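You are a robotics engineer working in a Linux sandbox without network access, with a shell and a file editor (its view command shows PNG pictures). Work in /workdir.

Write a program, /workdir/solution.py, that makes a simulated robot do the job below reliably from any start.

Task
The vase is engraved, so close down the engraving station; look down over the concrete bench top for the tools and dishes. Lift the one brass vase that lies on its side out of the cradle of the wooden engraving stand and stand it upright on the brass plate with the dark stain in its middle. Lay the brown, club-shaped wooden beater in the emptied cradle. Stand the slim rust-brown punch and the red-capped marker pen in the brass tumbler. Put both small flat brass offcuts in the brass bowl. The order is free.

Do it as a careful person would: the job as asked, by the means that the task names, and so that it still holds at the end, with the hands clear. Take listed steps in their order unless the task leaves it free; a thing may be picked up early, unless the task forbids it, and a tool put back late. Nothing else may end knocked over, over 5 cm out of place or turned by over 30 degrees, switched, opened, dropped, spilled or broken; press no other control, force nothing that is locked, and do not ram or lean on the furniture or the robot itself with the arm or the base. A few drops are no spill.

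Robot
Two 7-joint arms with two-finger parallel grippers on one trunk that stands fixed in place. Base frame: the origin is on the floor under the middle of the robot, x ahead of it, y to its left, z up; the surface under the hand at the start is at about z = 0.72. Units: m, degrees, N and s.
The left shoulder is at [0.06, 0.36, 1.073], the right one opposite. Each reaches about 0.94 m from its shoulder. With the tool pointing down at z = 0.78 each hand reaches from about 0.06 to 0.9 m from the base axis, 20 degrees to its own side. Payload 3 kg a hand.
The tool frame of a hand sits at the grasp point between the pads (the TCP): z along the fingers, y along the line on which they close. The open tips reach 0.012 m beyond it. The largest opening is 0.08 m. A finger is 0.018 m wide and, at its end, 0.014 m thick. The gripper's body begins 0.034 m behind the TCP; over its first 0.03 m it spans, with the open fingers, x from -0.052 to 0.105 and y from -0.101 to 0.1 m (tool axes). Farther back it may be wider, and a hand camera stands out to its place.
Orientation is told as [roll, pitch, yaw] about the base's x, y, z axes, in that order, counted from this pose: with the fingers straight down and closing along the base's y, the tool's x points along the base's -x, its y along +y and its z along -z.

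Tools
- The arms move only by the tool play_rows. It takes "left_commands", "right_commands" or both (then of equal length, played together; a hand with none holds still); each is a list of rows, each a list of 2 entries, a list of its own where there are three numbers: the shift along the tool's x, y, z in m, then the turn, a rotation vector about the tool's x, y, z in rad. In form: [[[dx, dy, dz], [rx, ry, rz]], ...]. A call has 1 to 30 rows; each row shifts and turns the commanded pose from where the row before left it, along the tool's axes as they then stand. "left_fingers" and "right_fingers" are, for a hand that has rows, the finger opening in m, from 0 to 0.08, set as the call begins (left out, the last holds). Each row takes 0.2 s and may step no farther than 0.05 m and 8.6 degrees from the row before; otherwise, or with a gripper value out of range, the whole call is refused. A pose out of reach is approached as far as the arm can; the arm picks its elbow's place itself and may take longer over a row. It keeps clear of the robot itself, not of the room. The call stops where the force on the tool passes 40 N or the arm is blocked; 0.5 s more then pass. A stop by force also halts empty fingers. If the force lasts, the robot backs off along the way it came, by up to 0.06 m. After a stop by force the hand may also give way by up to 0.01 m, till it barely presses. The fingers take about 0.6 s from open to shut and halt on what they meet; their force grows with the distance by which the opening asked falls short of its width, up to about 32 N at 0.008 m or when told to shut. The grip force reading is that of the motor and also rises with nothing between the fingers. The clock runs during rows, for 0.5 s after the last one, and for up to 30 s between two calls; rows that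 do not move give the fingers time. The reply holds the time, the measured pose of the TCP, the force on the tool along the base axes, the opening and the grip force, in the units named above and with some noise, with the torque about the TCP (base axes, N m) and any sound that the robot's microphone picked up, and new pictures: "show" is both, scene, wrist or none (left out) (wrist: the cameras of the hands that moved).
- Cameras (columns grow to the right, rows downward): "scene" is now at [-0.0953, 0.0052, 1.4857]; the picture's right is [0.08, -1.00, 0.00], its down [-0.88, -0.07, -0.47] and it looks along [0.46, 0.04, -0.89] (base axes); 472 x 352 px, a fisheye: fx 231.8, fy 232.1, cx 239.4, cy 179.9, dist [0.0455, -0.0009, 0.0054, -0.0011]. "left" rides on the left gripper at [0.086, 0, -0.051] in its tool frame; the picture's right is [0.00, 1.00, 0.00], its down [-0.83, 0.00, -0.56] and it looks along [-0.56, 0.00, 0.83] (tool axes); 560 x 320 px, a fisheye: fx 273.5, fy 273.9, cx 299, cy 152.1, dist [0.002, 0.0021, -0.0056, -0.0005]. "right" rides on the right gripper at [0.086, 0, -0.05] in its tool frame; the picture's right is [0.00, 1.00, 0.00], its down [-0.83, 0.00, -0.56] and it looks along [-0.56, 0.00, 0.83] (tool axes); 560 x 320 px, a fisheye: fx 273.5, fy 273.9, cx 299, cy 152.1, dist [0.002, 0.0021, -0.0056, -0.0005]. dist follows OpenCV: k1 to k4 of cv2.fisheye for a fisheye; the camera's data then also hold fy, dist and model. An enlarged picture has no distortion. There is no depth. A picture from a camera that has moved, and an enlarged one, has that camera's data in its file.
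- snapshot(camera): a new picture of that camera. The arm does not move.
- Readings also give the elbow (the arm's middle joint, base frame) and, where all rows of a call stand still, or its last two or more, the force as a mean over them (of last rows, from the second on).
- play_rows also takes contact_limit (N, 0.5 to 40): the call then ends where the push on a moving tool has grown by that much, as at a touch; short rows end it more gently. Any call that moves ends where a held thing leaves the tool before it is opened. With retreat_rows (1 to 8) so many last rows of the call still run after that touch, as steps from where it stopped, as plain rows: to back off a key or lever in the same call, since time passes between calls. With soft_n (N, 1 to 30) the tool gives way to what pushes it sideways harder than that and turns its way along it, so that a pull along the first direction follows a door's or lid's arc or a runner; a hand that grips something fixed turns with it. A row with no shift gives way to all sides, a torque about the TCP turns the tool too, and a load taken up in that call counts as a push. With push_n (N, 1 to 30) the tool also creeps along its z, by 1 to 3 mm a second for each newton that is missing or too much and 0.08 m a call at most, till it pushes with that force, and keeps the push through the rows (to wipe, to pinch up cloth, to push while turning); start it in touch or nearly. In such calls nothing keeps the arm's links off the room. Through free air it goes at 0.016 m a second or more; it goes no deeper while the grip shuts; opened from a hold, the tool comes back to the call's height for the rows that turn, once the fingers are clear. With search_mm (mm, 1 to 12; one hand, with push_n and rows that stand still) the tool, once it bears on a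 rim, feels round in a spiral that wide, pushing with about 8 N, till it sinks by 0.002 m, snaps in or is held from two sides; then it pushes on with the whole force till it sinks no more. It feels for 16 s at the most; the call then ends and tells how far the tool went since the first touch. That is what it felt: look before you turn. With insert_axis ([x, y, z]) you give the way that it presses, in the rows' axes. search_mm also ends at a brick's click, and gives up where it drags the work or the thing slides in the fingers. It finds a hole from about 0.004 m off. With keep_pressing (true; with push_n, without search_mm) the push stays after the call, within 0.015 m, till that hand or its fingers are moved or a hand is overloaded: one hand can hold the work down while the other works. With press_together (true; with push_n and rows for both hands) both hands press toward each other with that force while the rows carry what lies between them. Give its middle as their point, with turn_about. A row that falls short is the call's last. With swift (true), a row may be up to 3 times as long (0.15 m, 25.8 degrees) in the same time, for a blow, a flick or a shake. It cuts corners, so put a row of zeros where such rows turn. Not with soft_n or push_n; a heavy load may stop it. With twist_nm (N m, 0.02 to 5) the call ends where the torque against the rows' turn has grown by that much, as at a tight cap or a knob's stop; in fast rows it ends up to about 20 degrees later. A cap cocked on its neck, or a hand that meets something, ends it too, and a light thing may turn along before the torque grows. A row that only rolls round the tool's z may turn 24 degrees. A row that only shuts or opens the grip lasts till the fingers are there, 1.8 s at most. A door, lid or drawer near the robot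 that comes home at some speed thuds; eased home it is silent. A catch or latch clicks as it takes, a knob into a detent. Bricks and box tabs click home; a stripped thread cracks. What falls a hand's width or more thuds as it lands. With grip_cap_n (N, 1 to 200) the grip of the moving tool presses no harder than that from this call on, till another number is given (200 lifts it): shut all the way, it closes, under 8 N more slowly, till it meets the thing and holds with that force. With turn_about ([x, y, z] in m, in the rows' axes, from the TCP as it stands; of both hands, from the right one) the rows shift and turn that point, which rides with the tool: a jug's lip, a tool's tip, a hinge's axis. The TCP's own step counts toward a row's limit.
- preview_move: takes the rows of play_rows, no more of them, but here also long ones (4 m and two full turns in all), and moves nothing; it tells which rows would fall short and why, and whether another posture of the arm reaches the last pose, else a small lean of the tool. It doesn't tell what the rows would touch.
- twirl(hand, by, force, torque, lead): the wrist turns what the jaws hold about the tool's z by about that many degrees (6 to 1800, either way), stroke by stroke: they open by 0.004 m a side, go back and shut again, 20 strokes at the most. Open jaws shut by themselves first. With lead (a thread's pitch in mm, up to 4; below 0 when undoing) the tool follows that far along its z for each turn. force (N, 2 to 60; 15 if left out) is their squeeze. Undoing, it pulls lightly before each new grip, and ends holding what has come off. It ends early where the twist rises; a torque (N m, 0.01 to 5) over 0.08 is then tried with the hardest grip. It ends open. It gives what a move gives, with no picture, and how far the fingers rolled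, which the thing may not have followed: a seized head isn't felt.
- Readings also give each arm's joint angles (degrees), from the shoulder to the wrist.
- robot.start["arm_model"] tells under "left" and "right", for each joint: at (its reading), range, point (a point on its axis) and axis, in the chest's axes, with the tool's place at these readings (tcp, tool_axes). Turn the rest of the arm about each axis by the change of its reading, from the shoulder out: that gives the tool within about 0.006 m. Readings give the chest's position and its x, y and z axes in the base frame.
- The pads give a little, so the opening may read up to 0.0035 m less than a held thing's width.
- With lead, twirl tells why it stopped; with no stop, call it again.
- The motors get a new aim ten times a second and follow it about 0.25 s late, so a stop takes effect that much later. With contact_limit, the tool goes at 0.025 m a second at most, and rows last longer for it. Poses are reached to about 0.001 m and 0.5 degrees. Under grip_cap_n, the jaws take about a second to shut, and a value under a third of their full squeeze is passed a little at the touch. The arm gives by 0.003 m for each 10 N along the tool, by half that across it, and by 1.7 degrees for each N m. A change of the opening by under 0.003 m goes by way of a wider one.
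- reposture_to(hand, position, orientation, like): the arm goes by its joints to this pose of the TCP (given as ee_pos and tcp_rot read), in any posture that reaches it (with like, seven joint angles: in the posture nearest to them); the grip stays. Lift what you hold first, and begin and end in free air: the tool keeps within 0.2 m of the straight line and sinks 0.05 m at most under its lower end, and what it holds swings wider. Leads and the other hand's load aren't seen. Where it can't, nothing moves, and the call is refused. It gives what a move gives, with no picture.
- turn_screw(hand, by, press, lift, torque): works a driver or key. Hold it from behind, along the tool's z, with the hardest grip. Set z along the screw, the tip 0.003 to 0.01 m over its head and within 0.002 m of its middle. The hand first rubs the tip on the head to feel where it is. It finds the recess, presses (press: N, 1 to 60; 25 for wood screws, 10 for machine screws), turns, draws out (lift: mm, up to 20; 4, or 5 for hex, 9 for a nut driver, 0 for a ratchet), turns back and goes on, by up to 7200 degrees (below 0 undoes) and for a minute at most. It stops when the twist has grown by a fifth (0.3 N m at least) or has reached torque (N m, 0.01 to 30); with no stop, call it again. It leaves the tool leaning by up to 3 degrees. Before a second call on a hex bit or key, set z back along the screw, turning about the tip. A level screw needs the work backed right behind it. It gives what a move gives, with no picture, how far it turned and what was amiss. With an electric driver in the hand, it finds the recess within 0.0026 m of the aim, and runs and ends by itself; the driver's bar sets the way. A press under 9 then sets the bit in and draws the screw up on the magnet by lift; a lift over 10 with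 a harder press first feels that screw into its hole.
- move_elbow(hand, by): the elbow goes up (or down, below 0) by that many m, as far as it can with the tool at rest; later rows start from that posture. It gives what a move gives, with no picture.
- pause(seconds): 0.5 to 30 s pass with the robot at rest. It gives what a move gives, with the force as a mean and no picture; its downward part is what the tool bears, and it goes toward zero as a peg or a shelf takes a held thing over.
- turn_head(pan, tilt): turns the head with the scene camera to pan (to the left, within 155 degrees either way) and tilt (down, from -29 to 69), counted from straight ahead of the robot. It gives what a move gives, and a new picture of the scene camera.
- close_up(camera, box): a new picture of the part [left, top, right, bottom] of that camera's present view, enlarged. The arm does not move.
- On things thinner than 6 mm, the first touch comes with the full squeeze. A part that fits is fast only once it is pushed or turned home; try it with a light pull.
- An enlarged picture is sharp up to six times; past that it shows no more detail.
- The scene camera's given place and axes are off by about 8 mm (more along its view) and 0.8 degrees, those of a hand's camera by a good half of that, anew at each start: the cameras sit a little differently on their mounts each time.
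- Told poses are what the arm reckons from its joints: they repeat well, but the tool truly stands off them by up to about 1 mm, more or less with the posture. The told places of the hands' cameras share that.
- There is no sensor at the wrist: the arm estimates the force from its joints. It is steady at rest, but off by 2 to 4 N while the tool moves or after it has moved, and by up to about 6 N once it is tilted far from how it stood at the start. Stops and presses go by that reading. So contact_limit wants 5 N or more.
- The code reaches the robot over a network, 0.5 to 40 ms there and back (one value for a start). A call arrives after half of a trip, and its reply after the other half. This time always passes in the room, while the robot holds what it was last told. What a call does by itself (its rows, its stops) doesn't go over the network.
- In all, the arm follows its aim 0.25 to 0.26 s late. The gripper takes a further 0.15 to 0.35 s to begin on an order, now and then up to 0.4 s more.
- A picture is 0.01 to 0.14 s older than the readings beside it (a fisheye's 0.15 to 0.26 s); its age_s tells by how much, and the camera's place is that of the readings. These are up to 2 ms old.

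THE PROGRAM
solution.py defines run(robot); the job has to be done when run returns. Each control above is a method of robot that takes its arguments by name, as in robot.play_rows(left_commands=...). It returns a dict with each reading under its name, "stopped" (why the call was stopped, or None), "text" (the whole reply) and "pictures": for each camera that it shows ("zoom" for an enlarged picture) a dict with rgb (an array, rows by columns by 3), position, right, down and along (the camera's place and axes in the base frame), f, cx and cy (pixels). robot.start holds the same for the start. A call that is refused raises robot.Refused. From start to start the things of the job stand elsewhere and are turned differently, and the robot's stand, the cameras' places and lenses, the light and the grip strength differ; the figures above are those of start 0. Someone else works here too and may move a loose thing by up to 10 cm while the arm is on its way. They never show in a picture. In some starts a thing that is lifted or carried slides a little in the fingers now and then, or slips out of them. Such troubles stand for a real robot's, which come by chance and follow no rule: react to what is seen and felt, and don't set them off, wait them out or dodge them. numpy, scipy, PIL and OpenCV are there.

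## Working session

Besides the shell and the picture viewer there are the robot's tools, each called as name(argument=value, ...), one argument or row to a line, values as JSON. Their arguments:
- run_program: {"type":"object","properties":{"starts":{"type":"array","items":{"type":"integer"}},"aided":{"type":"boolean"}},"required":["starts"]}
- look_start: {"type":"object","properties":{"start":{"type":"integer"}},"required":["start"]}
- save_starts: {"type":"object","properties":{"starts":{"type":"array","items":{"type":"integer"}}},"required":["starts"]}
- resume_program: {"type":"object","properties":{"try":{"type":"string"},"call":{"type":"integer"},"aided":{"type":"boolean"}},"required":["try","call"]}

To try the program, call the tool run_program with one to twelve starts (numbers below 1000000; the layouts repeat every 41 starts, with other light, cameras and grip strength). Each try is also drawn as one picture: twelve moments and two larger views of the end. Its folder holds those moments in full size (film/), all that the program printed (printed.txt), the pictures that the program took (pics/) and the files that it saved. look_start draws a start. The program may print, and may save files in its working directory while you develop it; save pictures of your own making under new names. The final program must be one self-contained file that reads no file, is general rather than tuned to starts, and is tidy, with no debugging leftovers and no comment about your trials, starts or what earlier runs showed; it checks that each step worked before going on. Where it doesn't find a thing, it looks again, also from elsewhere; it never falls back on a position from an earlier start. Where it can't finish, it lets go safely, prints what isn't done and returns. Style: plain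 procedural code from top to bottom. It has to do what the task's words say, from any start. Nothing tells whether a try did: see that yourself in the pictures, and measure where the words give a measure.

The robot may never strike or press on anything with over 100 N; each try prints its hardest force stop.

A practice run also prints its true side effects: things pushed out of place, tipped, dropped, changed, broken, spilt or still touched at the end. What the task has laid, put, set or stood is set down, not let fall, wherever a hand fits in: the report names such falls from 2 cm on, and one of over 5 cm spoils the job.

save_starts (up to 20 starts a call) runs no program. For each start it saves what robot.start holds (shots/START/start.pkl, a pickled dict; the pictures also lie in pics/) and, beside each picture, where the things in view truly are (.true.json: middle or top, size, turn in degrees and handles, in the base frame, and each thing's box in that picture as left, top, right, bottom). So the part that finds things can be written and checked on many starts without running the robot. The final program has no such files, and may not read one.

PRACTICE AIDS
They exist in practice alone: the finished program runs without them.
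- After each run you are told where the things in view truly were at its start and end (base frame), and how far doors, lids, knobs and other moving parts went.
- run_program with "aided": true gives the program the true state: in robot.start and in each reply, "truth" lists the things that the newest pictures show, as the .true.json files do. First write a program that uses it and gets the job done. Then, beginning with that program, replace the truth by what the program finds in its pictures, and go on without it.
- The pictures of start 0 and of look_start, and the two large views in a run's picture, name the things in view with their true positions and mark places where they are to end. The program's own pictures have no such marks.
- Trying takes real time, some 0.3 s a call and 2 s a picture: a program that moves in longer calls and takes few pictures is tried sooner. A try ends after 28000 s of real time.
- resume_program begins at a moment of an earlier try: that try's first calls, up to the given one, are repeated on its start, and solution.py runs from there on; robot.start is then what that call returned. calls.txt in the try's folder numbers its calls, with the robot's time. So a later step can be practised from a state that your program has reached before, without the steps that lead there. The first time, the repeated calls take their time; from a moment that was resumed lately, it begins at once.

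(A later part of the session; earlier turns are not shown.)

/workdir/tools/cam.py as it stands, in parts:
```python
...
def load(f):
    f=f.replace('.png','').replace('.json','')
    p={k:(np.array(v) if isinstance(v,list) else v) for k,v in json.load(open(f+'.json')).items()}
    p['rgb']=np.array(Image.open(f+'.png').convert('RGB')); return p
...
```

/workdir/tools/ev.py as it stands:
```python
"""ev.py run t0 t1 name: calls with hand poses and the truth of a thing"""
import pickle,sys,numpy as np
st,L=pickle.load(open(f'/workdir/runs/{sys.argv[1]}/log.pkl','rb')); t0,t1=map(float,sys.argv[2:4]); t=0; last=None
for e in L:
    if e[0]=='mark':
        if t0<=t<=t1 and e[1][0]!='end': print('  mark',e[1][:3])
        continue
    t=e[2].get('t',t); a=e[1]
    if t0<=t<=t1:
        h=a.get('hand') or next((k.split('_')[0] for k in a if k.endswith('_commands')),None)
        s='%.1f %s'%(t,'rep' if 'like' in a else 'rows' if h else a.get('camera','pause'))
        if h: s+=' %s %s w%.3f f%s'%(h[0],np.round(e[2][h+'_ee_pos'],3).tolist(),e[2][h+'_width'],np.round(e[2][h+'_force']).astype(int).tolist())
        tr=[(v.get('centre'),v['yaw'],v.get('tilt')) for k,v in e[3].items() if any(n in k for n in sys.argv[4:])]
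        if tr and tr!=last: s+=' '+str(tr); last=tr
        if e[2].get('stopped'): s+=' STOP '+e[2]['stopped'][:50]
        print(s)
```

run_program(
  starts=[137,138,139,140,141,144,147,132],
  aided=true,
)

```text
start 137: the program ran to its end; ended at 558 s after 276 calls; force stops 0; side effects: vase work was dropped, not set down; unfinished brass vase was let fall 17 cm into its place; picture: runs/016_start137/film.png
truly, at the start (base frame, m): unfinished brass vase middle [0.777, 0.21, 1.067], turned -77.0 degrees; tarnished brass plate middle [0.47, -0.02, 0.73], turned -90.0 degrees; wooden beater middle [0.43, 0.39, 0.736], turned 0.0 degrees; stand cradle top [0.777, 0.21, 1.03], turned -77.0 degrees; marker pen middle [0.21, 0.211, 0.729], turned 98.0 degrees; brass tumbler middle [0.41, 0.302, 0.768], turned 148.0 degrees; engraving stand middle [0.782, 0.207, 0.889], turned -90.0 degrees; engraving punch middle [0.291, 0.157, 0.724], turned -91.0 degrees; brass offcut middle [0.317, -0.068, 0.724], turned -111.0 degrees; brass bowl middle [0.376, -0.23, 0.745], turned 106.0 degrees; brass offcut middle [0.331, -0.337, 0.724], turned 7.0 degrees; rail nut middle [0.734, 0.13, 1.019], turned to 0.0 degrees (shut 0.0, open 1440.0)
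truly, at the end (base frame, m): unfinished brass vase middle [0.278, -0.22, 0.871], turned -3.0 degrees; tarnished brass plate middle [0.47, -0.02, 0.73], turned -90.0 degrees; wooden beater middle [0.43, 0.39, 0.736], turned 0.0 degrees; stand cradle top [0.777, 0.209, 1.03], turned -77.0 degrees; marker pen middle [0.412, 0.316, 0.791], turned 23.0 degrees; brass tumbler middle [0.41, 0.302, 0.768], turned 148.0 degrees; engraving stand middle [0.782, 0.207, 0.889], turned -90.0 degrees; brass offcut middle [0.377, -0.229, 0.74], turned -138.0 degrees; brass bowl middle [0.376, -0.23, 0.745], turned 106.0 degrees; finished brass vase middle [0.437, 0.731, 0.878], turned -65.0 degrees
truly, parts that move: rail nut turns from 0 (shut) to 1440 (open) degrees: 0 at the start, 0 to 0 on the way, 0 at the end; washer slides from 0 (shut) to 6 (open) mm: -0 at the start, -0 to -0 on the way, 0 at the end; rail nut turns from 0 (shut) to 1440 (open) degrees: 0 at the start, 0 to 0 on the way, 0 at the end; rail nut turns from 0 (shut) to 1440 (open) degrees: 0 at the start, 0 to 0 on the way, 0 at the end
9 survey vase:2 crad:2 plat:2 bowl:1 tumb:1 beat:2 pen:2 firs:1 seco:3 punc:1 
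9 > first offcut left  3.7 [-7, 1, 23, 1] real 104
90 > second offcut left  1.1 [-5, 3, 0, 1] real 249
134 > punch right  2.3 [-48, 16, 0, 1] real 347
170 DROP punch [0.283, 0.238, 0.852] 0.16
174 !! test drop
174 !! the punch slipped out of the fingers
192 survey vase:4 crad:2 plat:2 bowl:1 tumb:1 beat:3 pen:1 firs:2 seco:4 punc:1 
192 > punch right  1.6 [-48, 17, 0, 1] real 506
228 !! the right arm left its course
244 survey vase:4 crad:2 plat:2 bowl:1 tumb:1 beat:3 pen:1 firs:2 seco:4 punc:1 
244 > punch left  1.7 [-46, 24, 0, 1] real 652
318 hold punch 3->7 dp -3 0.009
339 > pen right  2.0 [-52, 21, 0, -1] real 863
403 > vase left  4.7 [-43, 25, 0, 1] real 1020
457 DROP vase [0.276, -0.228, 1.09] 0.68
461 !! test drop
461 !! the vase slipped out of the fingers
478 survey crad:2 plat:2 bowl:2 tumb:1 beat:3 pen:3 firs:3 seco:5 punc:3 MISSING vase
520 survey crad:2 plat:2 bowl:2 tumb:1 beat:3 pen:4 firs:3 seco:5 punc:3 MISSING vase
558 survey crad:2 plat:2 bowl:1 tumb:1 beat:3 pen:4 firs:3 seco:4 punc:3 MISSING vase
558 !! Not done: the vase is not in its place, the plate.
558 !! Not done: the beater is not in its place, the cradle.
558 real 1615 4

start 138: the program ran to its end; ended at 548 s after 277 calls; force stops 0; side effects: vase work was dropped, not set down; picture: runs/016_start138/film.png
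truly, at the start (base frame, m): unfinished brass vase middle [0.777, 0.41, 1.067], turned -77.0 degrees; tarnished brass plate middle [0.47, 0.18, 0.73], turned -90.0 degrees; wooden beater middle [0.525, 0.581, 0.736], turned 4.0 degrees; stand cradle top [0.777, 0.41, 1.03], turned -77.0 degrees; marker pen middle [0.321, 0.513, 0.729], turned 27.0 degrees; brass tumbler middle [0.408, 0.402, 0.768], turned -129.0 degrees; engraving stand middle [0.782, 0.407, 0.889], turned -90.0 degrees; engraving punch middle [0.291, 0.357, 0.724], turned -91.0 degrees; brass offcut middle [0.227, -0.02, 0.724], turned -124.0 degrees; brass bowl middle [0.351, -0.19, 0.745], turned -129.0 degrees; brass offcut middle [0.435, 0.035, 0.724], turned -40.0 degrees
truly, at the end (base frame, m): unfinished brass vase middle [0.612, 0.27, 0.759], turned 62.0 degrees; tarnished brass plate middle [0.469, 0.18, 0.73], turned -90.0 degrees; wooden beater middle [0.525, 0.581, 0.736], turned 4.0 degrees; stand cradle top [0.777, 0.41, 1.03], turned -77.0 degrees; marker pen middle [0.408, 0.382, 0.792], turned -90.0 degrees; brass tumbler middle [0.408, 0.402, 0.768], turned -129.0 degrees; engraving stand middle [0.782, 0.407, 0.889], turned -90.0 degrees; engraving punch middle [0.409, 0.421, 0.78], turned -90.0 degrees; brass offcut middle [0.35, -0.187, 0.738], turned -50.0 degrees; brass bowl middle [0.351, -0.19, 0.745], turned -129.0 degrees
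truly, parts that move: rail nut turns from 0 (shut) to 1440 (open) degrees: 0 at the start, 0 to 0 on the way, 0 at the end; washer slides from 0 (shut) to 6 (open) mm: -0 at the start, -0 to -0 on the way, -0 at the end; rail nut turns from 0 (shut) to 1440 (open) degrees: 0 at the start, 0 to 0 on the way, 0 at the end; rail nut turns from 0 (shut) to 1440 (open) degrees: 0 at the start, 0 to 0 on the way, -0 at the end
11 survey vase:2 crad:2 plat:1 bowl:2 tumb:1 beat:4 pen:1 firs:1 seco:0 punc:1 
11 > first offcut left  0.9 [-4, 2, 0, 1] real 111
71 DROP first offcut [0.446, -0.063, 0.835] 0.49
75 !! test drop
75 !! the first offcut slipped out of the fingers
93 survey vase:1 crad:2 plat:1 bowl:1 tumb:1 beat:4 pen:1 seco:1 punc:1 firs:1 
93 > first offcut left  2.3 [-15, 34, 0, 1] real 291
164 > second offcut left  1.3 [1, 9, 0, 1] real 406
208 > punch right SPOT 2.5 [13, -18, 0, -1] real 519
269 > punch right  2.3 [-48, 18, 0, 1] real 647
331 > pen left  3.0 [53, -23, 0, -1] real 804
385 OFF beater:9
405 > vase left  2.2 [-43, 25, 0, 1] real 974
418 OFF beater:9
448 DROP vase [0.611, 0.138, 1.027] 0.51
452 !! test drop
452 !! the vase slipped out of the fingers
467 survey crad:2 plat:1 bowl:1 tumb:1 beat:4 pen:2 seco:1 punc:1 firs:2 vase:4 
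509 survey crad:2 plat:1 bowl:1 tumb:1 beat:6 pen:1 seco:1 punc:1 firs:2 vase:3 
548 survey crad:2 plat:2 bowl:2 tumb:1 beat:3 pen:2 seco:1 punc:1 firs:2 vase:5 
548 !! Not done: the vase is not in its place, the plate.
548 !! Not done: the beater is not in its place, the cradle.
548 real 1685 4

start 139: the program ran to its end; ended at 663 s after 355 calls; force stops 0; side effects: none; picture: runs/016_start139/film.png
truly, at the start (base frame, m): unfinished brass vase middle [0.827, 0.111, 1.067], turned -77.0 degrees; tarnished brass plate middle [0.522, -0.17, 0.73], turned -166.0 degrees; wooden beater middle [0.502, 0.279, 0.736], turned 6.0 degrees; stand cradle top [0.827, 0.11, 1.03], turned -77.0 degrees; marker pen middle [0.274, 0.249, 0.729], turned -125.0 degrees; brass tumbler middle [0.459, 0.043, 0.768], turned 75.0 degrees; engraving stand middle [0.832, 0.107, 0.889], turned -90.0 degrees; engraving punch middle [0.341, 0.058, 0.724], turned -91.0 degrees; brass offcut middle [0.283, -0.326, 0.724], turned -66.0 degrees; brass bowl middle [0.34, -0.477, 0.745], turned 144.0 degrees; brass offcut middle [0.378, -0.194, 0.724], turned 86.0 degrees; rail nut middle [0.784, 0.03, 1.019], turned to 0.0 degrees (shut 0.0, open 1440.0)
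truly, at the end (base frame, m): unfinished brass vase middle [0.519, -0.167, 0.875], turned -23.0 degrees; tarnished brass plate middle [0.522, -0.169, 0.73], turned -166.0 degrees; wooden beater middle [0.829, 0.11, 1.06], turned 13.0 degrees; stand cradle top [0.827, 0.11, 1.03], turned -77.0 degrees; marker pen middle [0.462, 0.03, 0.791], turned 12.0 degrees; brass tumbler middle [0.459, 0.043, 0.768], turned 75.0 degrees; engraving stand middle [0.832, 0.107, 0.889], turned -90.0 degrees; engraving punch middle [0.454, 0.06, 0.779], turned -80.0 degrees; brass offcut middle [0.343, -0.478, 0.74], turned 165.0 degrees; brass bowl middle [0.34, -0.477, 0.745], turned 144.0 degrees; brass offcut middle [0.341, -0.477, 0.732], turned 135.0 degrees; finished brass vase middle [0.487, 0.631, 0.878], turned -65.0 degrees
truly, parts that move: rail nut turns from 0 (shut) to 1440 (open) degrees: 0 at the start, 0 to 0 on the way, 0 at the end; washer slides from 0 (shut) to 6 (open) mm: -0 at the start, -0 to -0 on the way, 0 at the end; rail nut turns from 0 (shut) to 1440 (open) degrees: 0 at the start, 0 to 0 on the way, 0 at the end; rail nut turns from 0 (shut) to 1440 (open) degrees: 0 at the start, 0 to 0 on the way, 0 at the end
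9 survey vase:4 crad:4 plat:2 bowl:2 tumb:1 beat:2 pen:2 firs:1 seco:1 punc:1 
9 > first offcut right  4.4 [1, -15, 0, -1] real 111
68 DROP first offcut [0.467, -0.433, 0.871] 0.72
72 !! test drop
72 !! the first offcut slipped out of the fingers
86 survey vase:2 crad:4 plat:2 bowl:2 tumb:0 beat:2 pen:3 seco:0 punc:1 firs:2 
86 > first offcut right  3.8 [5, -28, 0, -1] real 279
155 > second offcut left SPOT 3.4 [0, -6, 0, 1] real 398
205 > second offcut right  3.6 [10, -32, 0, -1] real 486
254 > punch right  1.2 [-48, 27, 0, 1] real 593
262 !! the right arm left its course
278 survey vase:1 crad:4 plat:1 bowl:1 tumb:1 beat:2 pen:2 seco:5 punc:1 firs:2 
278 > punch right  1.0 [-49, 21, 0, 1] real 712
361 > pen right  1.3 [52, -19, 0, 1] real 861
426 > vase left  3.6 [-43, 25, 0, 1] real 1018
473 DROP vase [0.723, -0.01, 1.141] 0.11
477 !! test drop
477 !! the vase slipped out of the fingers
493 survey crad:4 plat:1 bowl:1 tumb:1 beat:2 pen:2 seco:6 punc:2 firs:2 vase:4 
493 > vase right  2.3 [-43, 25, 0, 1] real 1273
578 > beater left  3.3 [-33, 26, 0, 1] real 1472
663 survey crad:4 plat:1 bowl:1 tumb:1 beat:2 pen:2 seco:5 punc:2 firs:2 vase:2 
663 real 1700 6

start 140: the program ran to its end; ended at 406 s after 216 calls; force stops 0; side effects: bowl tipped; bowl was pushed out of place; vase work was dropped, not set down; unfinished brass vase was let fall 17 cm into its place; picture: runs/016_start140/film.png
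truly, at the start (base frame, m): unfinished brass vase middle [0.827, 0.111, 1.067], turned -77.0 degrees; tarnished brass plate middle [0.505, -0.193, 0.73], turned 167.0 degrees; wooden beater middle [0.474, 0.265, 0.736], turned 40.0 degrees; stand cradle top [0.827, 0.11, 1.03], turned -77.0 degrees; marker pen middle [0.291, 0.24, 0.729], turned 89.0 degrees; brass tumbler middle [0.419, 0.004, 0.768], turned 20.0 degrees; engraving stand middle [0.832, 0.107, 0.889], turned -90.0 degrees; engraving punch middle [0.341, 0.058, 0.724], turned -91.0 degrees; brass offcut middle [0.29, -0.075, 0.724], turned -76.0 degrees; brass bowl middle [0.302, -0.253, 0.745], turned 102.0 degrees; brass offcut middle [0.348, -0.423, 0.724], turned -108.0 degrees; rail nut middle [0.784, 0.03, 1.019], turned to 0.0 degrees (shut 0.0, open 1440.0)
truly, at the end (base frame, m): unfinished brass vase middle [0.449, -0.165, 0.764], turned -65.0 degrees; tarnished brass plate middle [0.505, -0.193, 0.73], turned 167.0 degrees; wooden beater middle [0.474, 0.265, 0.736], turned 40.0 degrees; stand cradle top [0.827, 0.11, 1.03], turned -77.0 degrees; marker pen middle [0.426, -0.017, 0.792], turned 107.0 degrees; brass tumbler middle [0.419, 0.004, 0.768], turned 20.0 degrees; engraving stand middle [0.832, 0.107, 0.889], turned -90.0 degrees; engraving punch middle [0.407, 0.017, 0.779], turned -55.0 degrees; brass offcut middle [0.302, -0.216, 0.739], turned 127.0 degrees; brass bowl middle [0.293, -0.23, 0.756], turned 47.0 degrees; finished brass vase middle [0.487, 0.631, 0.878], turned -65.0 degrees
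truly, parts that move: rail nut turns from 0 (shut) to 1440 (open) degrees: 0 at the start, 0 to 0 on the way, 0 at the end; washer slides from 0 (shut) to 6 (open) mm: -0 at the start, -0 to -0 on the way, 0 at the end; rail nut turns from 0 (shut) to 1440 (open) degrees: 0 at the start, 0 to 0 on the way, 0 at the end; rail nut turns from 0 (shut) to 1440 (open) degrees: 0 at the start, 0 to 0 on the way, 0 at the end
9 survey vase:1 crad:0 plat:1 bowl:1 tumb:0 beat:2 pen:2 firs:2 seco:0 punc:2 
9 > first offcut left  2.5 [10, -22, 0, 1] real 111
81 > second offcut left  1.4 [-5, 15, 0, 1] real 231
123 > punch right  1.4 [-49, 29, 0, 1] real 333
191 > pen right  1.5 [-53, 21, 0, -1] real 495
257 > vase left  4.2 [-43, 25, 0, 1] real 659
307 DROP vase [0.493, -0.139, 0.993] 0.36
309 TRUE MOVE bowl [-0.009, 0.023, 0.011] 39
311 !! test drop
311 !! the vase slipped out of the fingers
326 survey crad:0 plat:1 bowl:26 tumb:1 beat:2 pen:3 firs:22 seco:22 punc:4 MISSING vase
367 survey crad:0 plat:1 bowl:26 tumb:1 beat:1 pen:3 firs:22 seco:22 punc:4 MISSING vase
406 survey crad:0 plat:1 bowl:26 tumb:1 beat:1 pen:3 firs:22 seco:22 punc:4 MISSING vase
406 !! Not done: the vase is not in its place, the plate.
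406 !! Not done: the beater is not in its place, the cradle.
406 real 1129 4

start 141: the program ran to its end; ended at 738 s after 290 calls; force stops 0; side effects: offcut was dropped, not set down; brass offcut was let fall 9 cm into its place; picture: runs/016_start141/film.png
truly, at the start (base frame, m): unfinished brass vase middle [0.777, 0.21, 1.067], turned -77.0 degrees; tarnished brass plate middle [0.491, -0.086, 0.73], turned -94.0 degrees; wooden beater middle [0.403, 0.308, 0.736], turned 22.0 degrees; stand cradle top [0.777, 0.21, 1.03], turned -77.0 degrees; marker pen middle [0.234, 0.201, 0.729], turned -81.0 degrees; brass tumbler middle [0.356, 0.178, 0.768], turned 162.0 degrees; engraving stand middle [0.782, 0.207, 0.889], turned -90.0 degrees; engraving punch middle [0.291, 0.157, 0.724], turned -91.0 degrees; brass offcut middle [0.293, -0.094, 0.724], turned -141.0 degrees; brass bowl middle [0.345, -0.29, 0.745], turned -115.0 degrees; brass offcut middle [0.307, -0.031, 0.724], turned -133.0 degrees; rail nut middle [0.734, 0.13, 1.019], turned to 0.0 degrees (shut 0.0, open 1440.0)
truly, at the end (base frame, m): unfinished brass vase middle [0.466, -0.077, 0.875], turned 145.0 degrees; tarnished brass plate middle [0.47, -0.079, 0.73], turned -91.0 degrees; wooden beater middle [0.775, 0.209, 1.061], turned -167.0 degrees; stand cradle top [0.777, 0.21, 1.03], turned -77.0 degrees; marker pen middle [0.366, 0.159, 0.792], turned 118.0 degrees; brass tumbler middle [0.356, 0.178, 0.768], turned 162.0 degrees; engraving stand middle [0.782, 0.207, 0.889], turned -90.0 degrees; brass offcut middle [0.293, -0.094, 0.724], turned -141.0 degrees; brass bowl middle [0.345, -0.29, 0.745], turned -115.0 degrees; brass offcut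 middle [0.276, -0.07, 0.728], turned -137.0 degrees; finished brass vase middle [0.437, 0.731, 0.878], turned -65.0 degrees
truly, parts that move: rail nut turns from 0 (shut) to 1440 (open) degrees: 0 at the start, 0 to 0 on the way, 0 at the end; washer slides from 0 (shut) to 6 (open) mm: -0 at the start, -0 to -0 on the way, 0 at the end; rail nut turns from 0 (shut) to 1440 (open) degrees: 0 at the start, 0 to 0 on the way, 0 at the end; rail nut turns from 0 (shut) to 1440 (open) degrees: 0 at the start, 0 to 0 on the way, 0 at the end
10 survey vase:3 crad:3 plat:2 bowl:1 tumb:1 beat:3 pen:3 firs:1 seco:2 punc:1 
10 > first offcut left  1.5 [2, 2, 0, 1] real 113
71 DROP first offcut [0.285, -0.088, 0.829] 0.26
75 !! test drop
75 !! the first offcut slipped out of the fingers
91 survey vase:5 crad:3 plat:2 bowl:1 tumb:2 beat:3 pen:3 seco:3 punc:2 firs:2 
91 > punch right SPOT 5.0 [25, -22, 0, 1] real 362
174 > punch left  1.7 [-49, 26, 0, 1] real 607
273 > pen right  3.6 [-51, 5, 0, -1] real 902
321 OFF beater:7
380 > vase left  3.7 [-43, 25, 0, 1] real 1247
446 DROP vase [0.549, -0.081, 1.127] 0.26
448 TRUE MOVE plate [-0.021, 0.007, 0.0] 0
450 !! test drop
450 !! the vase slipped out of the fingers
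466 survey crad:3 plat:1 bowl:1 tumb:2 beat:2 pen:1 seco:2 punc:2 firs:2 vase:2 
466 > vase right  3.2 [-43, 25, 0, 1] real 1590
544 hold vase 2->6 dp -0 0.032
560 > beater left  3.0 [4, -16, 0, -1] real 1829
699 survey crad:3 plat:0 bowl:1 tumb:1 beat:3 pen:2 seco:2 punc:1 firs:2 vase:1 
738 survey crad:3 plat:1 bowl:0 tumb:2 beat:3 pen:1 seco:2 punc:3 firs:2 vase:2 
738 !! Not done: the first offcut is not in its place, the bowl.
738 !! Not done: the second offcut is not in its place, the bowl.
738 real 2302 4

start 144: the program ran to its end; ended at 858 s after 418 calls; force stops 0; side effects: none; picture: runs/016_start144/film.png
truly, at the start (base frame, m): unfinished brass vase middle [0.827, 0.161, 1.067], turned -77.0 degrees; tarnished brass plate middle [0.52, -0.07, 0.73], turned -90.0 degrees; wooden beater middle [0.477, 0.282, 0.736], turned -46.0 degrees; stand cradle top [0.827, 0.16, 1.03], turned -77.0 degrees; marker pen middle [0.291, 0.285, 0.729], turned 29.0 degrees; brass tumbler middle [0.43, 0.079, 0.768], turned 90.0 degrees; engraving stand middle [0.832, 0.157, 0.889], turned -90.0 degrees; engraving punch middle [0.341, 0.108, 0.724], turned -91.0 degrees; brass offcut middle [0.315, -0.219, 0.724], turned 166.0 degrees; brass bowl middle [0.289, -0.399, 0.745], turned -176.0 degrees; brass offcut middle [0.421, -0.311, 0.724], turned 161.0 degrees; rail nut middle [0.784, 0.08, 1.019], turned to 0.0 degrees (shut 0.0, open 1440.0)
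truly, at the end (base frame, m): unfinished brass vase middle [0.514, -0.073, 0.875], turned -62.0 degrees; tarnished brass plate middle [0.517, -0.075, 0.73], turned -89.0 degrees; wooden beater middle [0.819, 0.157, 1.062], turned 13.0 degrees; stand cradle top [0.827, 0.16, 1.03], turned -77.0 degrees; marker pen middle [0.421, 0.095, 0.791], turned 114.0 degrees; brass tumbler middle [0.43, 0.079, 0.768], turned 90.0 degrees; engraving stand middle [0.832, 0.157, 0.889], turned -90.0 degrees; brass offcut middle [0.303, -0.4, 0.736], turned 79.0 degrees; brass bowl middle [0.289, -0.401, 0.745], turned -172.0 degrees; brass offcut middle [0.288, -0.404, 0.731], turned -118.0 degrees; finished brass vase middle [0.487, 0.681, 0.878], turned -65.0 degrees
truly, parts that move: rail nut turns from 0 (shut) to 1440 (open) degrees: 0 at the start, 0 to 0 on the way, 0 at the end; washer slides from 0 (shut) to 6 (open) mm: -0 at the start, -0 to -0 on the way, -0 at the end; rail nut turns from 0 (shut) to 1440 (open) degrees: 0 at the start, 0 to 0 on the way, 0 at the end; rail nut turns from 0 (shut) to 1440 (open) degrees: 0 at the start, 0 to 0 on the way, 0 at the end; rail nut turns from 0 (shut) to 1440 (open) degrees: 0 at the start, 0 to 0 on the way, 0 at the end
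10 survey vase:1 crad:1 plat:1 bowl:1 tumb:0 beat:2 pen:2 firs:0 seco:2 punc:2 
10 > first offcut left  2.6 [3, 4, 0, -1] real 111
82 > second offcut left  2.7 [3, -11, 0, 1] real 241
122 > punch right  1.0 [-48, 20, 0, 1] real 332
165 DROP punch [0.332, 0.114, 0.909] 0.76
169 !! test drop
169 !! the punch slipped out of the fingers
185 survey vase:1 crad:1 plat:0 bowl:1 tumb:1 beat:3 pen:0 firs:3 seco:3 MISSING punch
226 survey vase:0 crad:1 plat:0 bowl:1 tumb:0 beat:3 pen:0 firs:3 seco:4 MISSING punch
264 survey vase:1 crad:1 plat:2 bowl:1 tumb:1 beat:3 pen:2 firs:3 seco:4 MISSING punch
264 > pen right  1.4 [49, -15, 0, -1] real 792
354 > vase left  4.5 [-43, 25, 0, 1] real 999
411 DROP vase [0.478, -0.152, 1.016] 0.91
415 !! test drop
415 !! the vase slipped out of the fingers
432 survey crad:1 plat:1 bowl:2 tumb:1 beat:3 pen:1 firs:6 seco:6 vase:2 MISSING punch
474 survey crad:1 plat:0 bowl:2 tumb:1 beat:3 pen:1 firs:6 seco:6 vase:1 MISSING punch
513 survey crad:1 plat:2 bowl:2 tumb:2 beat:3 pen:1 firs:6 seco:6 vase:6 MISSING punch
513 > vase right SPOT 12.7 [-43, 25, 0, 1] real 1743
553 > vase right  4.0 [-43, 25, 0, 1] real 1807
565 !! the right arm left its course
580 survey crad:1 plat:1 bowl:2 tumb:1 beat:4 pen:1 firs:5 seco:5 vase:2 MISSING punch
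622 survey crad:1 plat:0 bowl:2 tumb:1 beat:3 pen:1 firs:5 seco:5 vase:1 MISSING punch
660 survey crad:1 plat:2 bowl:2 tumb:1 beat:3 pen:1 firs:6 seco:6 vase:7 MISSING punch
660 > vase right  12.0 [-43, 25, 0, 1] real 2165
700 > vase right  4.1 [-43, 25, 0, 1] real 2227
727 REFUSED it found no way there; nothing moved
771 > beater left  3.4 [-17, 27, 0, 1] real 2364
858 survey crad:1 plat:1 bowl:1 tumb:1 beat:2 pen:2 firs:3 seco:3 vase:1 MISSING punch
858 !! Not done: the punch is not in its place, the tumbler.
858 real 2542 5

start 147: the program ran to its end; ended at 503 s after 261 calls; force stops 0; side effects: vase work was dropped, not set down; unfinished brass vase was let fall 20 cm into its place; picture: runs/016_start147/film.png
truly, at the start (base frame, m): unfinished brass vase middle [0.827, 0.061, 1.067], turned -77.0 degrees; tarnished brass plate middle [0.501, -0.257, 0.73], turned -103.0 degrees; wooden beater middle [0.667, 0.331, 0.736], turned -95.0 degrees; stand cradle top [0.827, 0.06, 1.03], turned -77.0 degrees; marker pen middle [0.501, 0.087, 0.729], turned 57.0 degrees; brass tumbler middle [0.381, 0.146, 0.768], turned 90.0 degrees; engraving stand middle [0.832, 0.057, 0.889], turned -90.0 degrees; engraving punch middle [0.341, 0.008, 0.724], turned -91.0 degrees; brass offcut middle [0.278, -0.158, 0.724], turned 174.0 degrees; brass bowl middle [0.301, -0.35, 0.745], turned 79.0 degrees; brass offcut middle [0.32, -0.492, 0.724], turned 97.0 degrees; rail nut middle [0.784, -0.02, 1.019], turned to 0.0 degrees (shut 0.0, open 1440.0)
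truly, at the end (base frame, m): unfinished brass vase middle [0.564, -0.075, 0.759], turned -143.0 degrees; tarnished brass plate middle [0.501, -0.257, 0.73], turned -103.0 degrees; wooden beater middle [0.667, 0.331, 0.736], turned -95.0 degrees; stand cradle top [0.827, 0.06, 1.03], turned -77.0 degrees; marker pen middle [0.389, 0.139, 0.791], turned -141.0 degrees; brass tumbler middle [0.382, 0.147, 0.768], turned 95.0 degrees; engraving stand middle [0.832, 0.057, 0.889], turned -90.0 degrees; engraving punch middle [0.371, 0.164, 0.78], turned -68.0 degrees; brass offcut middle [0.302, -0.349, 0.738], turned -147.0 degrees; brass bowl middle [0.301, -0.35, 0.745], turned 79.0 degrees; brass offcut middle [0.299, -0.35, 0.731], turned 3.0 degrees; finished brass vase middle [0.487, 0.581, 0.878], turned -65.0 degrees; big brass vase middle [0.447, 0.777, 0.917], turned -75.0 degrees
truly, parts that move: rail nut turns from 0 (shut) to 1440 (open) degrees: 0 at the start, 0 to 0 on the way, 0 at the end; washer slides from 0 (shut) to 6 (open) mm: -0 at the start, -0 to -0 on the way, -0 at the end; rail nut turns from 0 (shut) to 1440 (open) degrees: 0 at the start, 0 to 0 on the way, 0 at the end; rail nut turns from 0 (shut) to 1440 (open) degrees: 0 at the start, 0 to 0 on the way, 0 at the end; rail nut turns from 0 (shut) to 1440 (open) degrees: 0 at the start, 0 to 0 on the way, 0 at the end
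9 survey vase:2 crad:2 plat:1 bowl:2 tumb:0 beat:3 pen:1 firs:1 seco:1 punc:1 
9 > first offcut right  6.0 [-8, 34, 0, 1] real 110
66 DROP first offcut [0.41, -0.515, 0.845] 0.44
69 !! test drop
69 !! the first offcut slipped out of the fingers
84 survey vase:6 crad:2 plat:1 bowl:2 tumb:0 beat:3 pen:0 seco:1 punc:1 firs:1 
84 > first offcut right  5.8 [-5, 24, 15, 1] real 275
154 > second offcut left  2.0 [3, -8, 0, -1] real 401
210 > punch right  5.0 [-45, 5, 0, 1] real 528
282 > pen left  2.1 [-52, 34, 0, 1] real 716
350 > vase right  2.7 [-43, 25, 0, 1] real 876
404 DROP vase [0.654, -0.189, 1.017] 0.69
408 !! test drop
408 !! the vase slipped out of the fingers
423 survey crad:2 plat:1 bowl:1 tumb:1 beat:3 pen:2 seco:2 punc:5 firs:3 vase:3 
465 survey crad:2 plat:0 bowl:1 tumb:1 beat:3 pen:3 seco:2 punc:5 firs:3 vase:3 
503 survey crad:2 plat:1 bowl:1 tumb:0 beat:3 pen:2 seco:2 punc:5 firs:3 vase:2 
503 !! Not done: the vase is not in its place, the plate.
503 !! Not done: the beater is not in its place, the cradle.
503 real 1587 4

start 132: the program ran to its end; ended at 870 s after 388 calls; force stops 0; side effects: vase work was dropped, not set down; unfinished brass vase was let fall 18 cm into its place; picture: runs/016_start132/film.png
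truly, at the start (base frame, m): unfinished brass vase middle [0.777, 0.31, 1.067], turned -77.0 degrees; tarnished brass plate middle [0.47, 0.08, 0.73], turned -90.0 degrees; wooden beater middle [0.43, 0.49, 0.736], turned 0.0 degrees; stand cradle top [0.777, 0.31, 1.03], turned -77.0 degrees; marker pen middle [0.325, 0.221, 0.729], turned -86.0 degrees; brass tumbler middle [0.318, 0.375, 0.768], turned 82.0 degrees; engraving stand middle [0.782, 0.307, 0.889], turned -90.0 degrees; engraving punch middle [0.291, 0.257, 0.724], turned -91.0 degrees; brass offcut middle [0.226, -0.032, 0.724], turned 6.0 degrees; brass bowl middle [0.366, -0.116, 0.745], turned -11.0 degrees; brass offcut middle [0.273, -0.236, 0.724], turned -178.0 degrees; rail nut middle [0.734, 0.23, 1.019], turned to 0.0 degrees (shut 0.0, open 1440.0)
truly, at the end (base frame, m): unfinished brass vase middle [0.396, 0.132, 0.764], turned -139.0 degrees; tarnished brass plate middle [0.471, 0.081, 0.73], turned -91.0 degrees; wooden beater middle [0.43, 0.49, 0.736], turned 0.0 degrees; stand cradle top [0.777, 0.31, 1.03], turned -77.0 degrees; marker pen middle [0.312, 0.393, 0.792], turned 112.0 degrees; brass tumbler middle [0.318, 0.375, 0.768], turned 82.0 degrees; engraving stand middle [0.782, 0.307, 0.889], turned -90.0 degrees; engraving punch middle [0.279, 0.267, 0.724], turned -92.0 degrees; brass offcut middle [0.368, -0.115, 0.74], turned 43.0 degrees; brass bowl middle [0.366, -0.116, 0.745], turned -11.0 degrees
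truly, parts that move: rail nut turns from 0 (shut) to 1440 (open) degrees: 0 at the start, 0 to 0 on the way, 0 at the end; washer slides from 0 (shut) to 6 (open) mm: -0 at the start, -0 to -0 on the way, -0 at the end; rail nut turns from 0 (shut) to 1440 (open) degrees: 0 at the start, 0 to 0 on the way, 0 at the end; rail nut turns from 0 (shut) to 1440 (open) degrees: 0 at the start, 0 to 0 on the way, 0 at the end; rail nut turns from 0 (shut) to 1440 (open) degrees: 0 at the start, 0 to 0 on the way, 0 at the end
10 survey vase:2 crad:2 plat:1 bowl:1 tumb:1 beat:1 pen:1 firs:0 seco:1 punc:1 
10 > first offcut left  0.9 [-5, 6, 0, 1] real 111
90 > second offcut left  1.1 [2, -12, 0, -1] real 254
135 > punch right SPOT 5.4 [-48, -19, 0, 1] real 369
164 !! the punch is not where it was
192 survey vase:2 crad:2 plat:2 bowl:1 tumb:1 beat:1 pen:1 firs:1 seco:5 punc:2 
192 > punch right SPOT 5.2 [-49, -22, 0, 1] real 517
229 !! the punch is not where it was
254 survey vase:2 crad:2 plat:2 bowl:1 tumb:1 beat:1 pen:1 firs:1 seco:5 punc:2 
254 > punch right SPOT 4.7 [-48, -21, 0, 1] real 697
292 !! the punch is not where it was
316 survey vase:2 crad:2 plat:2 bowl:1 tumb:1 beat:1 pen:1 firs:1 seco:5 punc:2 
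316 > punch right SPOT 5.0 [-49, -24, 0, 1] real 848
354 !! the punch is not where it was
378 survey vase:1 crad:2 plat:2 bowl:1 tumb:1 beat:1 pen:1 firs:1 seco:5 punc:2 
378 > punch right SPOT 5.9 [-49, -27, 0, 1] real 1008
417 !! the punch is not where it was
442 survey vase:2 crad:2 plat:2 bowl:1 tumb:1 beat:1 pen:1 firs:1 seco:5 punc:2 
442 > punch right SPOT 5.0 [-47, -19, 0, 1] real 1194
480 !! the punch is not where it was
504 survey vase:1 crad:2 plat:2 bowl:1 tumb:1 beat:1 pen:1 firs:1 seco:5 punc:2 
504 > punch right SPOT 4.5 [-49, -23, 0, 1] real 1320
542 !! the punch is not where it was
567 survey vase:1 crad:2 plat:2 bowl:1 tumb:1 beat:0 pen:1 firs:1 seco:5 punc:2 
567 > punch right SPOT 4.6 [-47, -21, 0, 1] real 1556
604 !! the punch is not where it was
628 survey vase:2 crad:2 plat:2 bowl:1 tumb:1 beat:1 pen:1 firs:1 seco:5 punc:2 
628 > pen right  1.4 [53, -31, 0, -1] real 1692
719 > vase left  2.4 [-43, 25, 0, 1] real 1838
768 DROP vase [0.514, 0.071, 1.018] 0.85
770 TRUE MOVE punch [-0.012, 0.01, 0.0] 89
773 !! test drop
773 !! the vase slipped out of the fingers
790 survey crad:2 plat:2 bowl:1 tumb:1 beat:1 pen:3 firs:1 seco:5 punc:1 MISSING vase
831 survey crad:2 plat:2 bowl:1 tumb:1 beat:3 pen:2 firs:1 seco:6 punc:9 MISSING vase
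870 survey crad:2 plat:2 bowl:1 tumb:1 beat:2 pen:3 firs:1 seco:5 punc:2 MISSING vase
870 !! Not done: the punch is not in its place, the tumbler.
870 !! Not done: the vase is not in its place, the plate.
870 !! Not done: the beater is not in its place, the cradle.
870 real 2174 3
```

```bash
cd /workdir && python3 - <<'E'
import pickle,numpy as np,cv2
from PIL import Image
ims=[]
for s in (137,138,140,141,144,147,132):
    st,L=pickle.load(open(f'runs/016_start{s}/log.pkl','rb'))
    P=[e for e in L if e[0]!='mark' and e[1].get('box')==[139,70,339,270]]
    im=P[-1][2]['pictures']['zoom']['rgb']; im=cv2.resize(im,(480,480),interpolation=cv2.INTER_AREA); cv2.putText(im,str(s),(4,20),0,.7,(255,255,0),2); ims.append(im)
ims.append(0*im)
Image.fromarray(np.vstack([np.hstack(ims[:4]),np.hstack(ims[4:])])).save('/tmp/a.png')
E
python3 tools/ev.py 016_start137 215 229 none;python3 tools/ev.py 016_start139 254 263 none; python3 tools/ev.py 016_start144 160 186 punch
```

```text
223.8 rows r [0.329, -0.62, 1.249] w0.030 f[-1, 0, 0]
225.5 rep r [0.482, -0.413, 1.292] w0.030 f[0, -1, -1]
227.0 rep r [0.512, -0.219, 1.229] w0.030 f[0, 1, -2]
228.5 rep r [0.485, -0.086, 1.185] w0.030 f[0, -1, 0]
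254.5 pause
254.5 scene
254.5 left
254.5 right
257.8 rows r [0.37, -0.487, 0.827] w0.030 f[1, 0, 0]
260.6 rep r [0.544, -0.228, 0.96] w0.030 f[0, -2, 2]
262.5 rep r [0.512, -0.199, 0.967] w0.030 f[-1, -2, 0]
162.2 rep r [0.306, 0.127, 0.86] w0.009 f[-2, 0, -2] [([0.307, 0.084, 0.84], -20.0, 78)]
163.4 rep r [0.327, 0.113, 0.879] w0.009 f[0, 0, -2] [([0.317, 0.078, 0.847], -38.0, 59)]
164.7 rep r [0.332, 0.114, 0.909] w0.009 f[0, 1, -3] [([0.319, 0.094, 0.867], -47.0, 37)]
166.8 rows r [0.332, 0.114, 0.909] w0.030 f[0, 1, -3] [([0.036, 0.174, 0.05], 114.0, 90)]
168.9 rows r [0.332, 0.114, 0.909] w0.000 f[0, 1, -2]
170.9 rep r [0.5, -0.248, 1.135] w0.000 f[1, 1, -2]
172.5 rep r [0.334, -0.615, 1.248] w0.000 f[0, 1, -2]
173.2 rep r [0.33, -0.619, 1.25] w0.000 f[-1, 1, -1]
  mark ('survey',)
174.2 pause
174.2 left
174.2 right
178.7 rows l [0.45, 0.301, 1.218] w0.027 f[-2, -1, 1]
178.7 left
178.7 right
182.5 rows l [0.329, 0.62, 1.25] w0.027 f[0, -1, 0]
182.5 left
182.5 right
183.5 pause
183.5 scene
184.6 pause
184.6 scene
  mark ('survey',)
```

View /tmp/a.png

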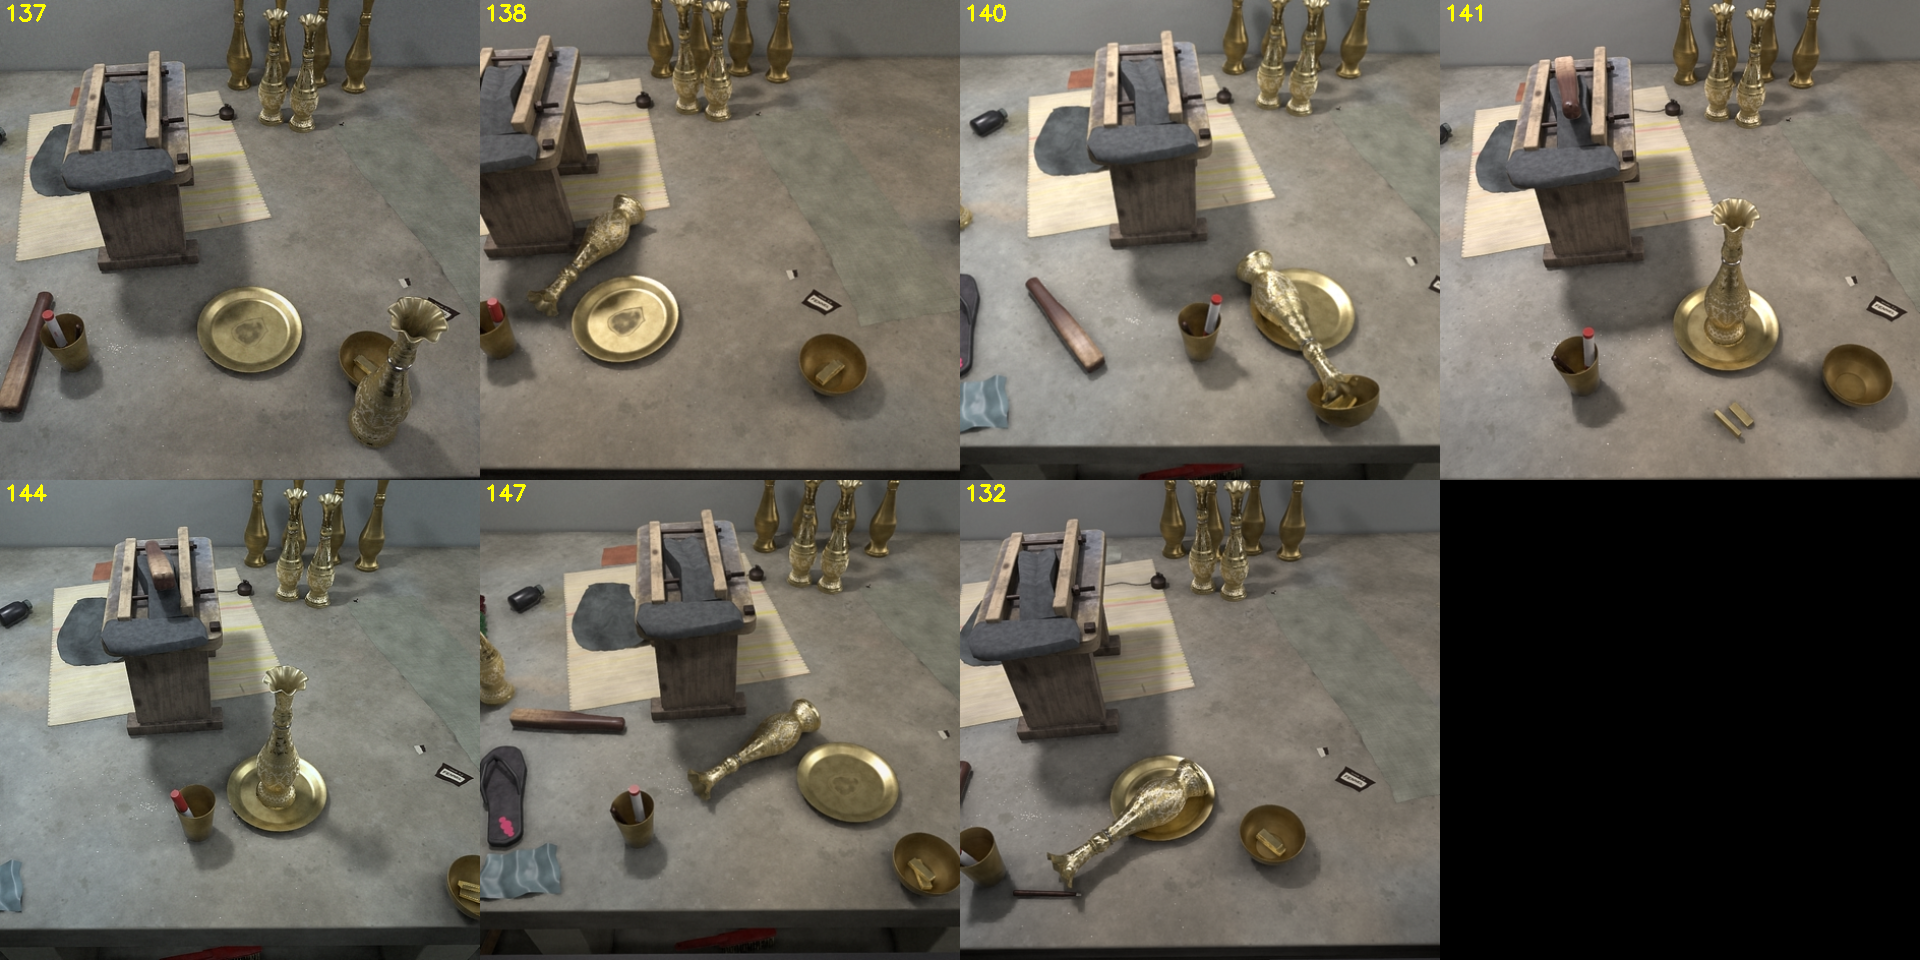

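```bash
cd /workdir && grep -l -i -E "left the tool|slipped|not in the fingers" runs/01[0-5]*/printed.txt; grep -h -i -B1 -A1 -E "left the tool" runs/01[0-3]*/printed.txt | cut -c1-140 | head -40; python3 tools/ev.py 014_start27 372 390 pen; python3 tools/ev.py 013_start12 255 275 vase
```

```text
runs/013_start12/printed.txt
runs/013_start27/printed.txt
runs/014_start27/printed.txt
runs/015_start128/printed.txt
121 placed punch  d [-3.0, 2.0, -2.0] tilt 12
140 STOP stopped in row 6 (left hand): the held thing left the tool; the commanded pose is now the measured one
stopped in row 6 (left hand): the held thing left the tool; the commanded pose is now the measured one
182 hold pen right err [-1.0, 0.0, -1.0] tilt 97 w 0.019
--
273 placed vase spot d [3.0, 4.0, -6.0] tilt 92
313 STOP stopped (left hand): the held thing left the tool; the commanded pose is now the measured one
the vase is not in the fingers
--
180 placed punch  d [0.0, -1.0, -1.0] tilt 15
229 STOP stopped in row 2 (left hand): the held thing left the tool; the commanded pose is now the measured one
stopped in row 2 (left hand): the held thing left the tool; the commanded pose is now the measured one
278 STOP stopped in row 3 (left hand): the force on the tool passed its limit at 40 N (the readings are from after the stop); the
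372.4 rows r [0.357, 0.135, 0.744] w0.040 f[-1, 1, -1] [([0.325, 0.172, 0.729], 135.0, 0)]
373.9 rows r [0.358, 0.136, 0.738] w0.040 f[-2, 0, -2]
376.0 rows r [0.358, 0.136, 0.738] w0.016 f[-2, 0, -2] [([0.325, 0.172, 0.729], 134.0, 1)]
377.2 rows r [0.358, 0.137, 0.752] w0.016 f[-2, -1, -2] [([0.325, 0.172, 0.744], 134.0, 1)]
378.9 rows r [0.357, 0.136, 0.838] w0.016 f[-2, 1, -1] [([0.325, 0.172, 0.829], 134.0, 1)]
383.6 rep r [0.378, 0.146, 0.803] w0.016 f[-3, -2, -2] [([0.333, 0.163, 0.792], 165.0, 29)]
385.7 rep r [0.386, 0.197, 0.841] w0.000 f[-2, -2, 0] [([0.342, 0.2, 0.729], 176.0, 0)] STOP stopped (right hand): the held thing left the tool
388.4 rep r [0.533, -0.054, 1.145] w0.000 f[-3, -1, -1]
256.3 rep l [0.788, 0.444, 1.004] w0.031 f[1, 0, -7] [([0.834, 0.458, 0.998], -72.0, 91)]
258.0 rep l [0.631, 0.43, 0.881] w0.031 f[0, -1, -5] [([0.68, 0.435, 0.875], -83.0, 92)]
259.4 rep l [0.538, 0.422, 0.878] w0.031 f[1, 0, -6] [([0.586, 0.415, 0.871], -99.0, 91)]
261.1 rep l [0.396, 0.305, 0.816] w0.031 f[0, 0, -7] [([0.428, 0.269, 0.806], -138.0, 88)]
  mark ('goal', 'vase', 'left')
262.1 pause [([0.428, 0.269, 0.807], -138.0, 88)]
262.1 scene
262.1 left
262.1 right
263.4 rows l [0.396, 0.304, 0.816] w0.031 f[2, 1, -6] [([0.428, 0.268, 0.806], -138.0, 88)]
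265.4 rows l [0.396, 0.305, 0.778] w0.031 f[2, -1, -3] [([0.429, 0.269, 0.769], -138.0, 88)]
267.8 rows l [0.397, 0.306, 0.77] w0.031 f[0, 2, 0] [([0.429, 0.269, 0.762], -138.0, 89)] STOP stopped in row 9 (left hand): the force on the too
269.7 rows l [0.397, 0.304, 0.77] w0.057 f[1, -1, 1] [([0.418, 0.261, 0.759], -139.0, 92)]
271.9 rows l [0.372, 0.332, 0.83] w0.057 f[-1, -1, 1] [([0.432, 0.273, 0.759], -141.0, 92)]
  mark ('after', 'vase')
272.9 pause
272.9 scene
272.9 left
272.9 right
```

```bash
cd /workdir && python3 tools/ev.py 013_start12 296 318 vase | grep -v -E "scene|left$|right$|pause$"; echo; python3 tools/ev.py 013_start27 222 232 pen| grep -v -E "scene|left$|right$|pause$"; echo;  grep -l "left the tool" runs/0*/printed.txt; grep -E "left the tool|hold " runs/01[2-3]*/printed.txt | grep -v -E "err \[-?[0-3].0, -?[0-3].0, -?[0-3].0\]" | cut -c1-150 | head -30
```

```text
296.1 rows l [0.406, 0.306, 0.763] w0.033 f[-2, 0, 1] [([0.434, 0.272, 0.759], -143.0, 91)]
297.2 rows l [0.405, 0.304, 0.777] w0.032 f[1, 1, -2] [([0.434, 0.268, 0.769], -140.0, 86)]
298.8 rows l [0.405, 0.307, 0.844] w0.032 f[0, 2, -6] [([0.435, 0.27, 0.835], -140.0, 85)]
309.3 rep l [0.424, 0.145, 0.866] w0.032 f[1, -1, -5] [([0.468, 0.132, 0.85], -104.0, 78)]
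310.6 rep l [0.338, 0.08, 0.912] w0.032 f[-1, 0, -5] [([0.38, 0.079, 0.888], -85.0, 68)]
313.2 rep l [0.383, 0.122, 0.893] w0.000 f[0, -1, -1] [([0.359, 0.103, 0.759], -27.0, 92)] STOP stopped (left hand): the held thing left the tool;
315.3 rows l [0.383, 0.121, 0.893] w0.059 f[0, -1, 0] [([0.353, 0.106, 0.759], -29.0, 92)]
317.9 rows l [0.376, 0.109, 0.941] w0.059 f[0, 0, 1]

223.4 rows l [0.283, 0.429, 0.743] w0.040 f[1, -2, 1] [([0.334, 0.435, 0.729], 6.0, 0)]
224.5 rows l [0.283, 0.43, 0.734] w0.040 f[2, 0, 0]
226.8 rows l [0.283, 0.43, 0.734] w0.016 f[2, 0, -1] [([0.334, 0.434, 0.729], 7.0, 3)]
228.2 rows l [0.282, 0.43, 0.75] w0.000 f[3, -1, 2] [([0.333, 0.428, 0.728], 6.0, 44)]
228.9 rows l [0.282, 0.429, 0.752] w0.000 f[3, 0, -2] [([0.333, 0.429, 0.728], 6.0, 36)] STOP stopped in row 2 (left hand): the held thing left 
231.1 rows l [0.282, 0.43, 0.75] w0.040 f[3, 1, -1]

runs/013_start12/printed.txt
runs/013_start27/printed.txt
runs/014_start27/printed.txt
runs/012_start0/printed.txt:36 hold long offcut left [-0.005, 0.008, -87.678] err [0.768, 0.209, 1.748] tilt 0 w 0.015
runs/012_start0/printed.txt:68 hold short offcut left [-0.006, 0.007, 84.183] err [-0.345, -1.008, 2.414] tilt 13 w 0.015
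runs/012_start0/printed.txt:105 hold punch left [-0.015, 0.006, 73.021] err [-1.331, -0.446, 0.052] tilt 90 w 0.008
runs/012_start0/printed.txt:    target, hold = bring(robot, name, hand, hold, spot)
runs/012_start2/printed.txt:32 hold long offcut right [0.0, 0.012, 58.41] err [-0.64, 0.164, 1.78] tilt 1 w 0.015
runs/012_start2/printed.txt:66 hold short offcut right [0.001, 0.013, 57.116] err [2.572, -0.168, 3.949] tilt 6 w 0.015
runs/012_start2/printed.txt:109 hold punch right [-0.041, 0.023, -73.374] err [-0.446, 0.619, -0.476] tilt 10 w 0.009
runs/012_start2/printed.txt:151 hold pen right [-0.05, 0.021, 106.296] err [-0.384, 0.632, 0.693] tilt 91 w 0.019
runs/012_start2/printed.txt:196 hold vase right [0.035, 0.023, 62.0] err [2.788, 0.386, 7.635] tilt 4 w 0.031
runs/012_start2/printed.txt:241 hold beater right [0.02, 0.014, 63.203] err [-1.06, -0.458, 0.856] tilt 6 w 0.037
runs/013_start12/printed.txt:140 STOP stopped in row 6 (left hand): the held thing left the tool; the commanded pose is now the measured one
runs/013_start12/printed.txt:stopped in row 6 (left hand): the held thing left the tool; the commanded pose is now the measured one
runs/013_start12/printed.txt:313 STOP stopped (left hand): the held thing left the tool; the commanded pose is now the measured one
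runs/013_start19/printed.txt:31 hold long offcut right err [3.0, 1.0, 4.0] tilt 20 w 0.015
runs/013_start27/printed.txt:229 STOP stopped in row 2 (left hand): the held thing left the tool; the commanded pose is now the measured one
runs/013_start27/printed.txt:stopped in row 2 (left hand): the held thing left the tool; the commanded pose is now the measured one
runs/013_start27/printed.txt:389 hold vase left err [-9.0, 0.0, 9.0] tilt 6 w 0.029
```

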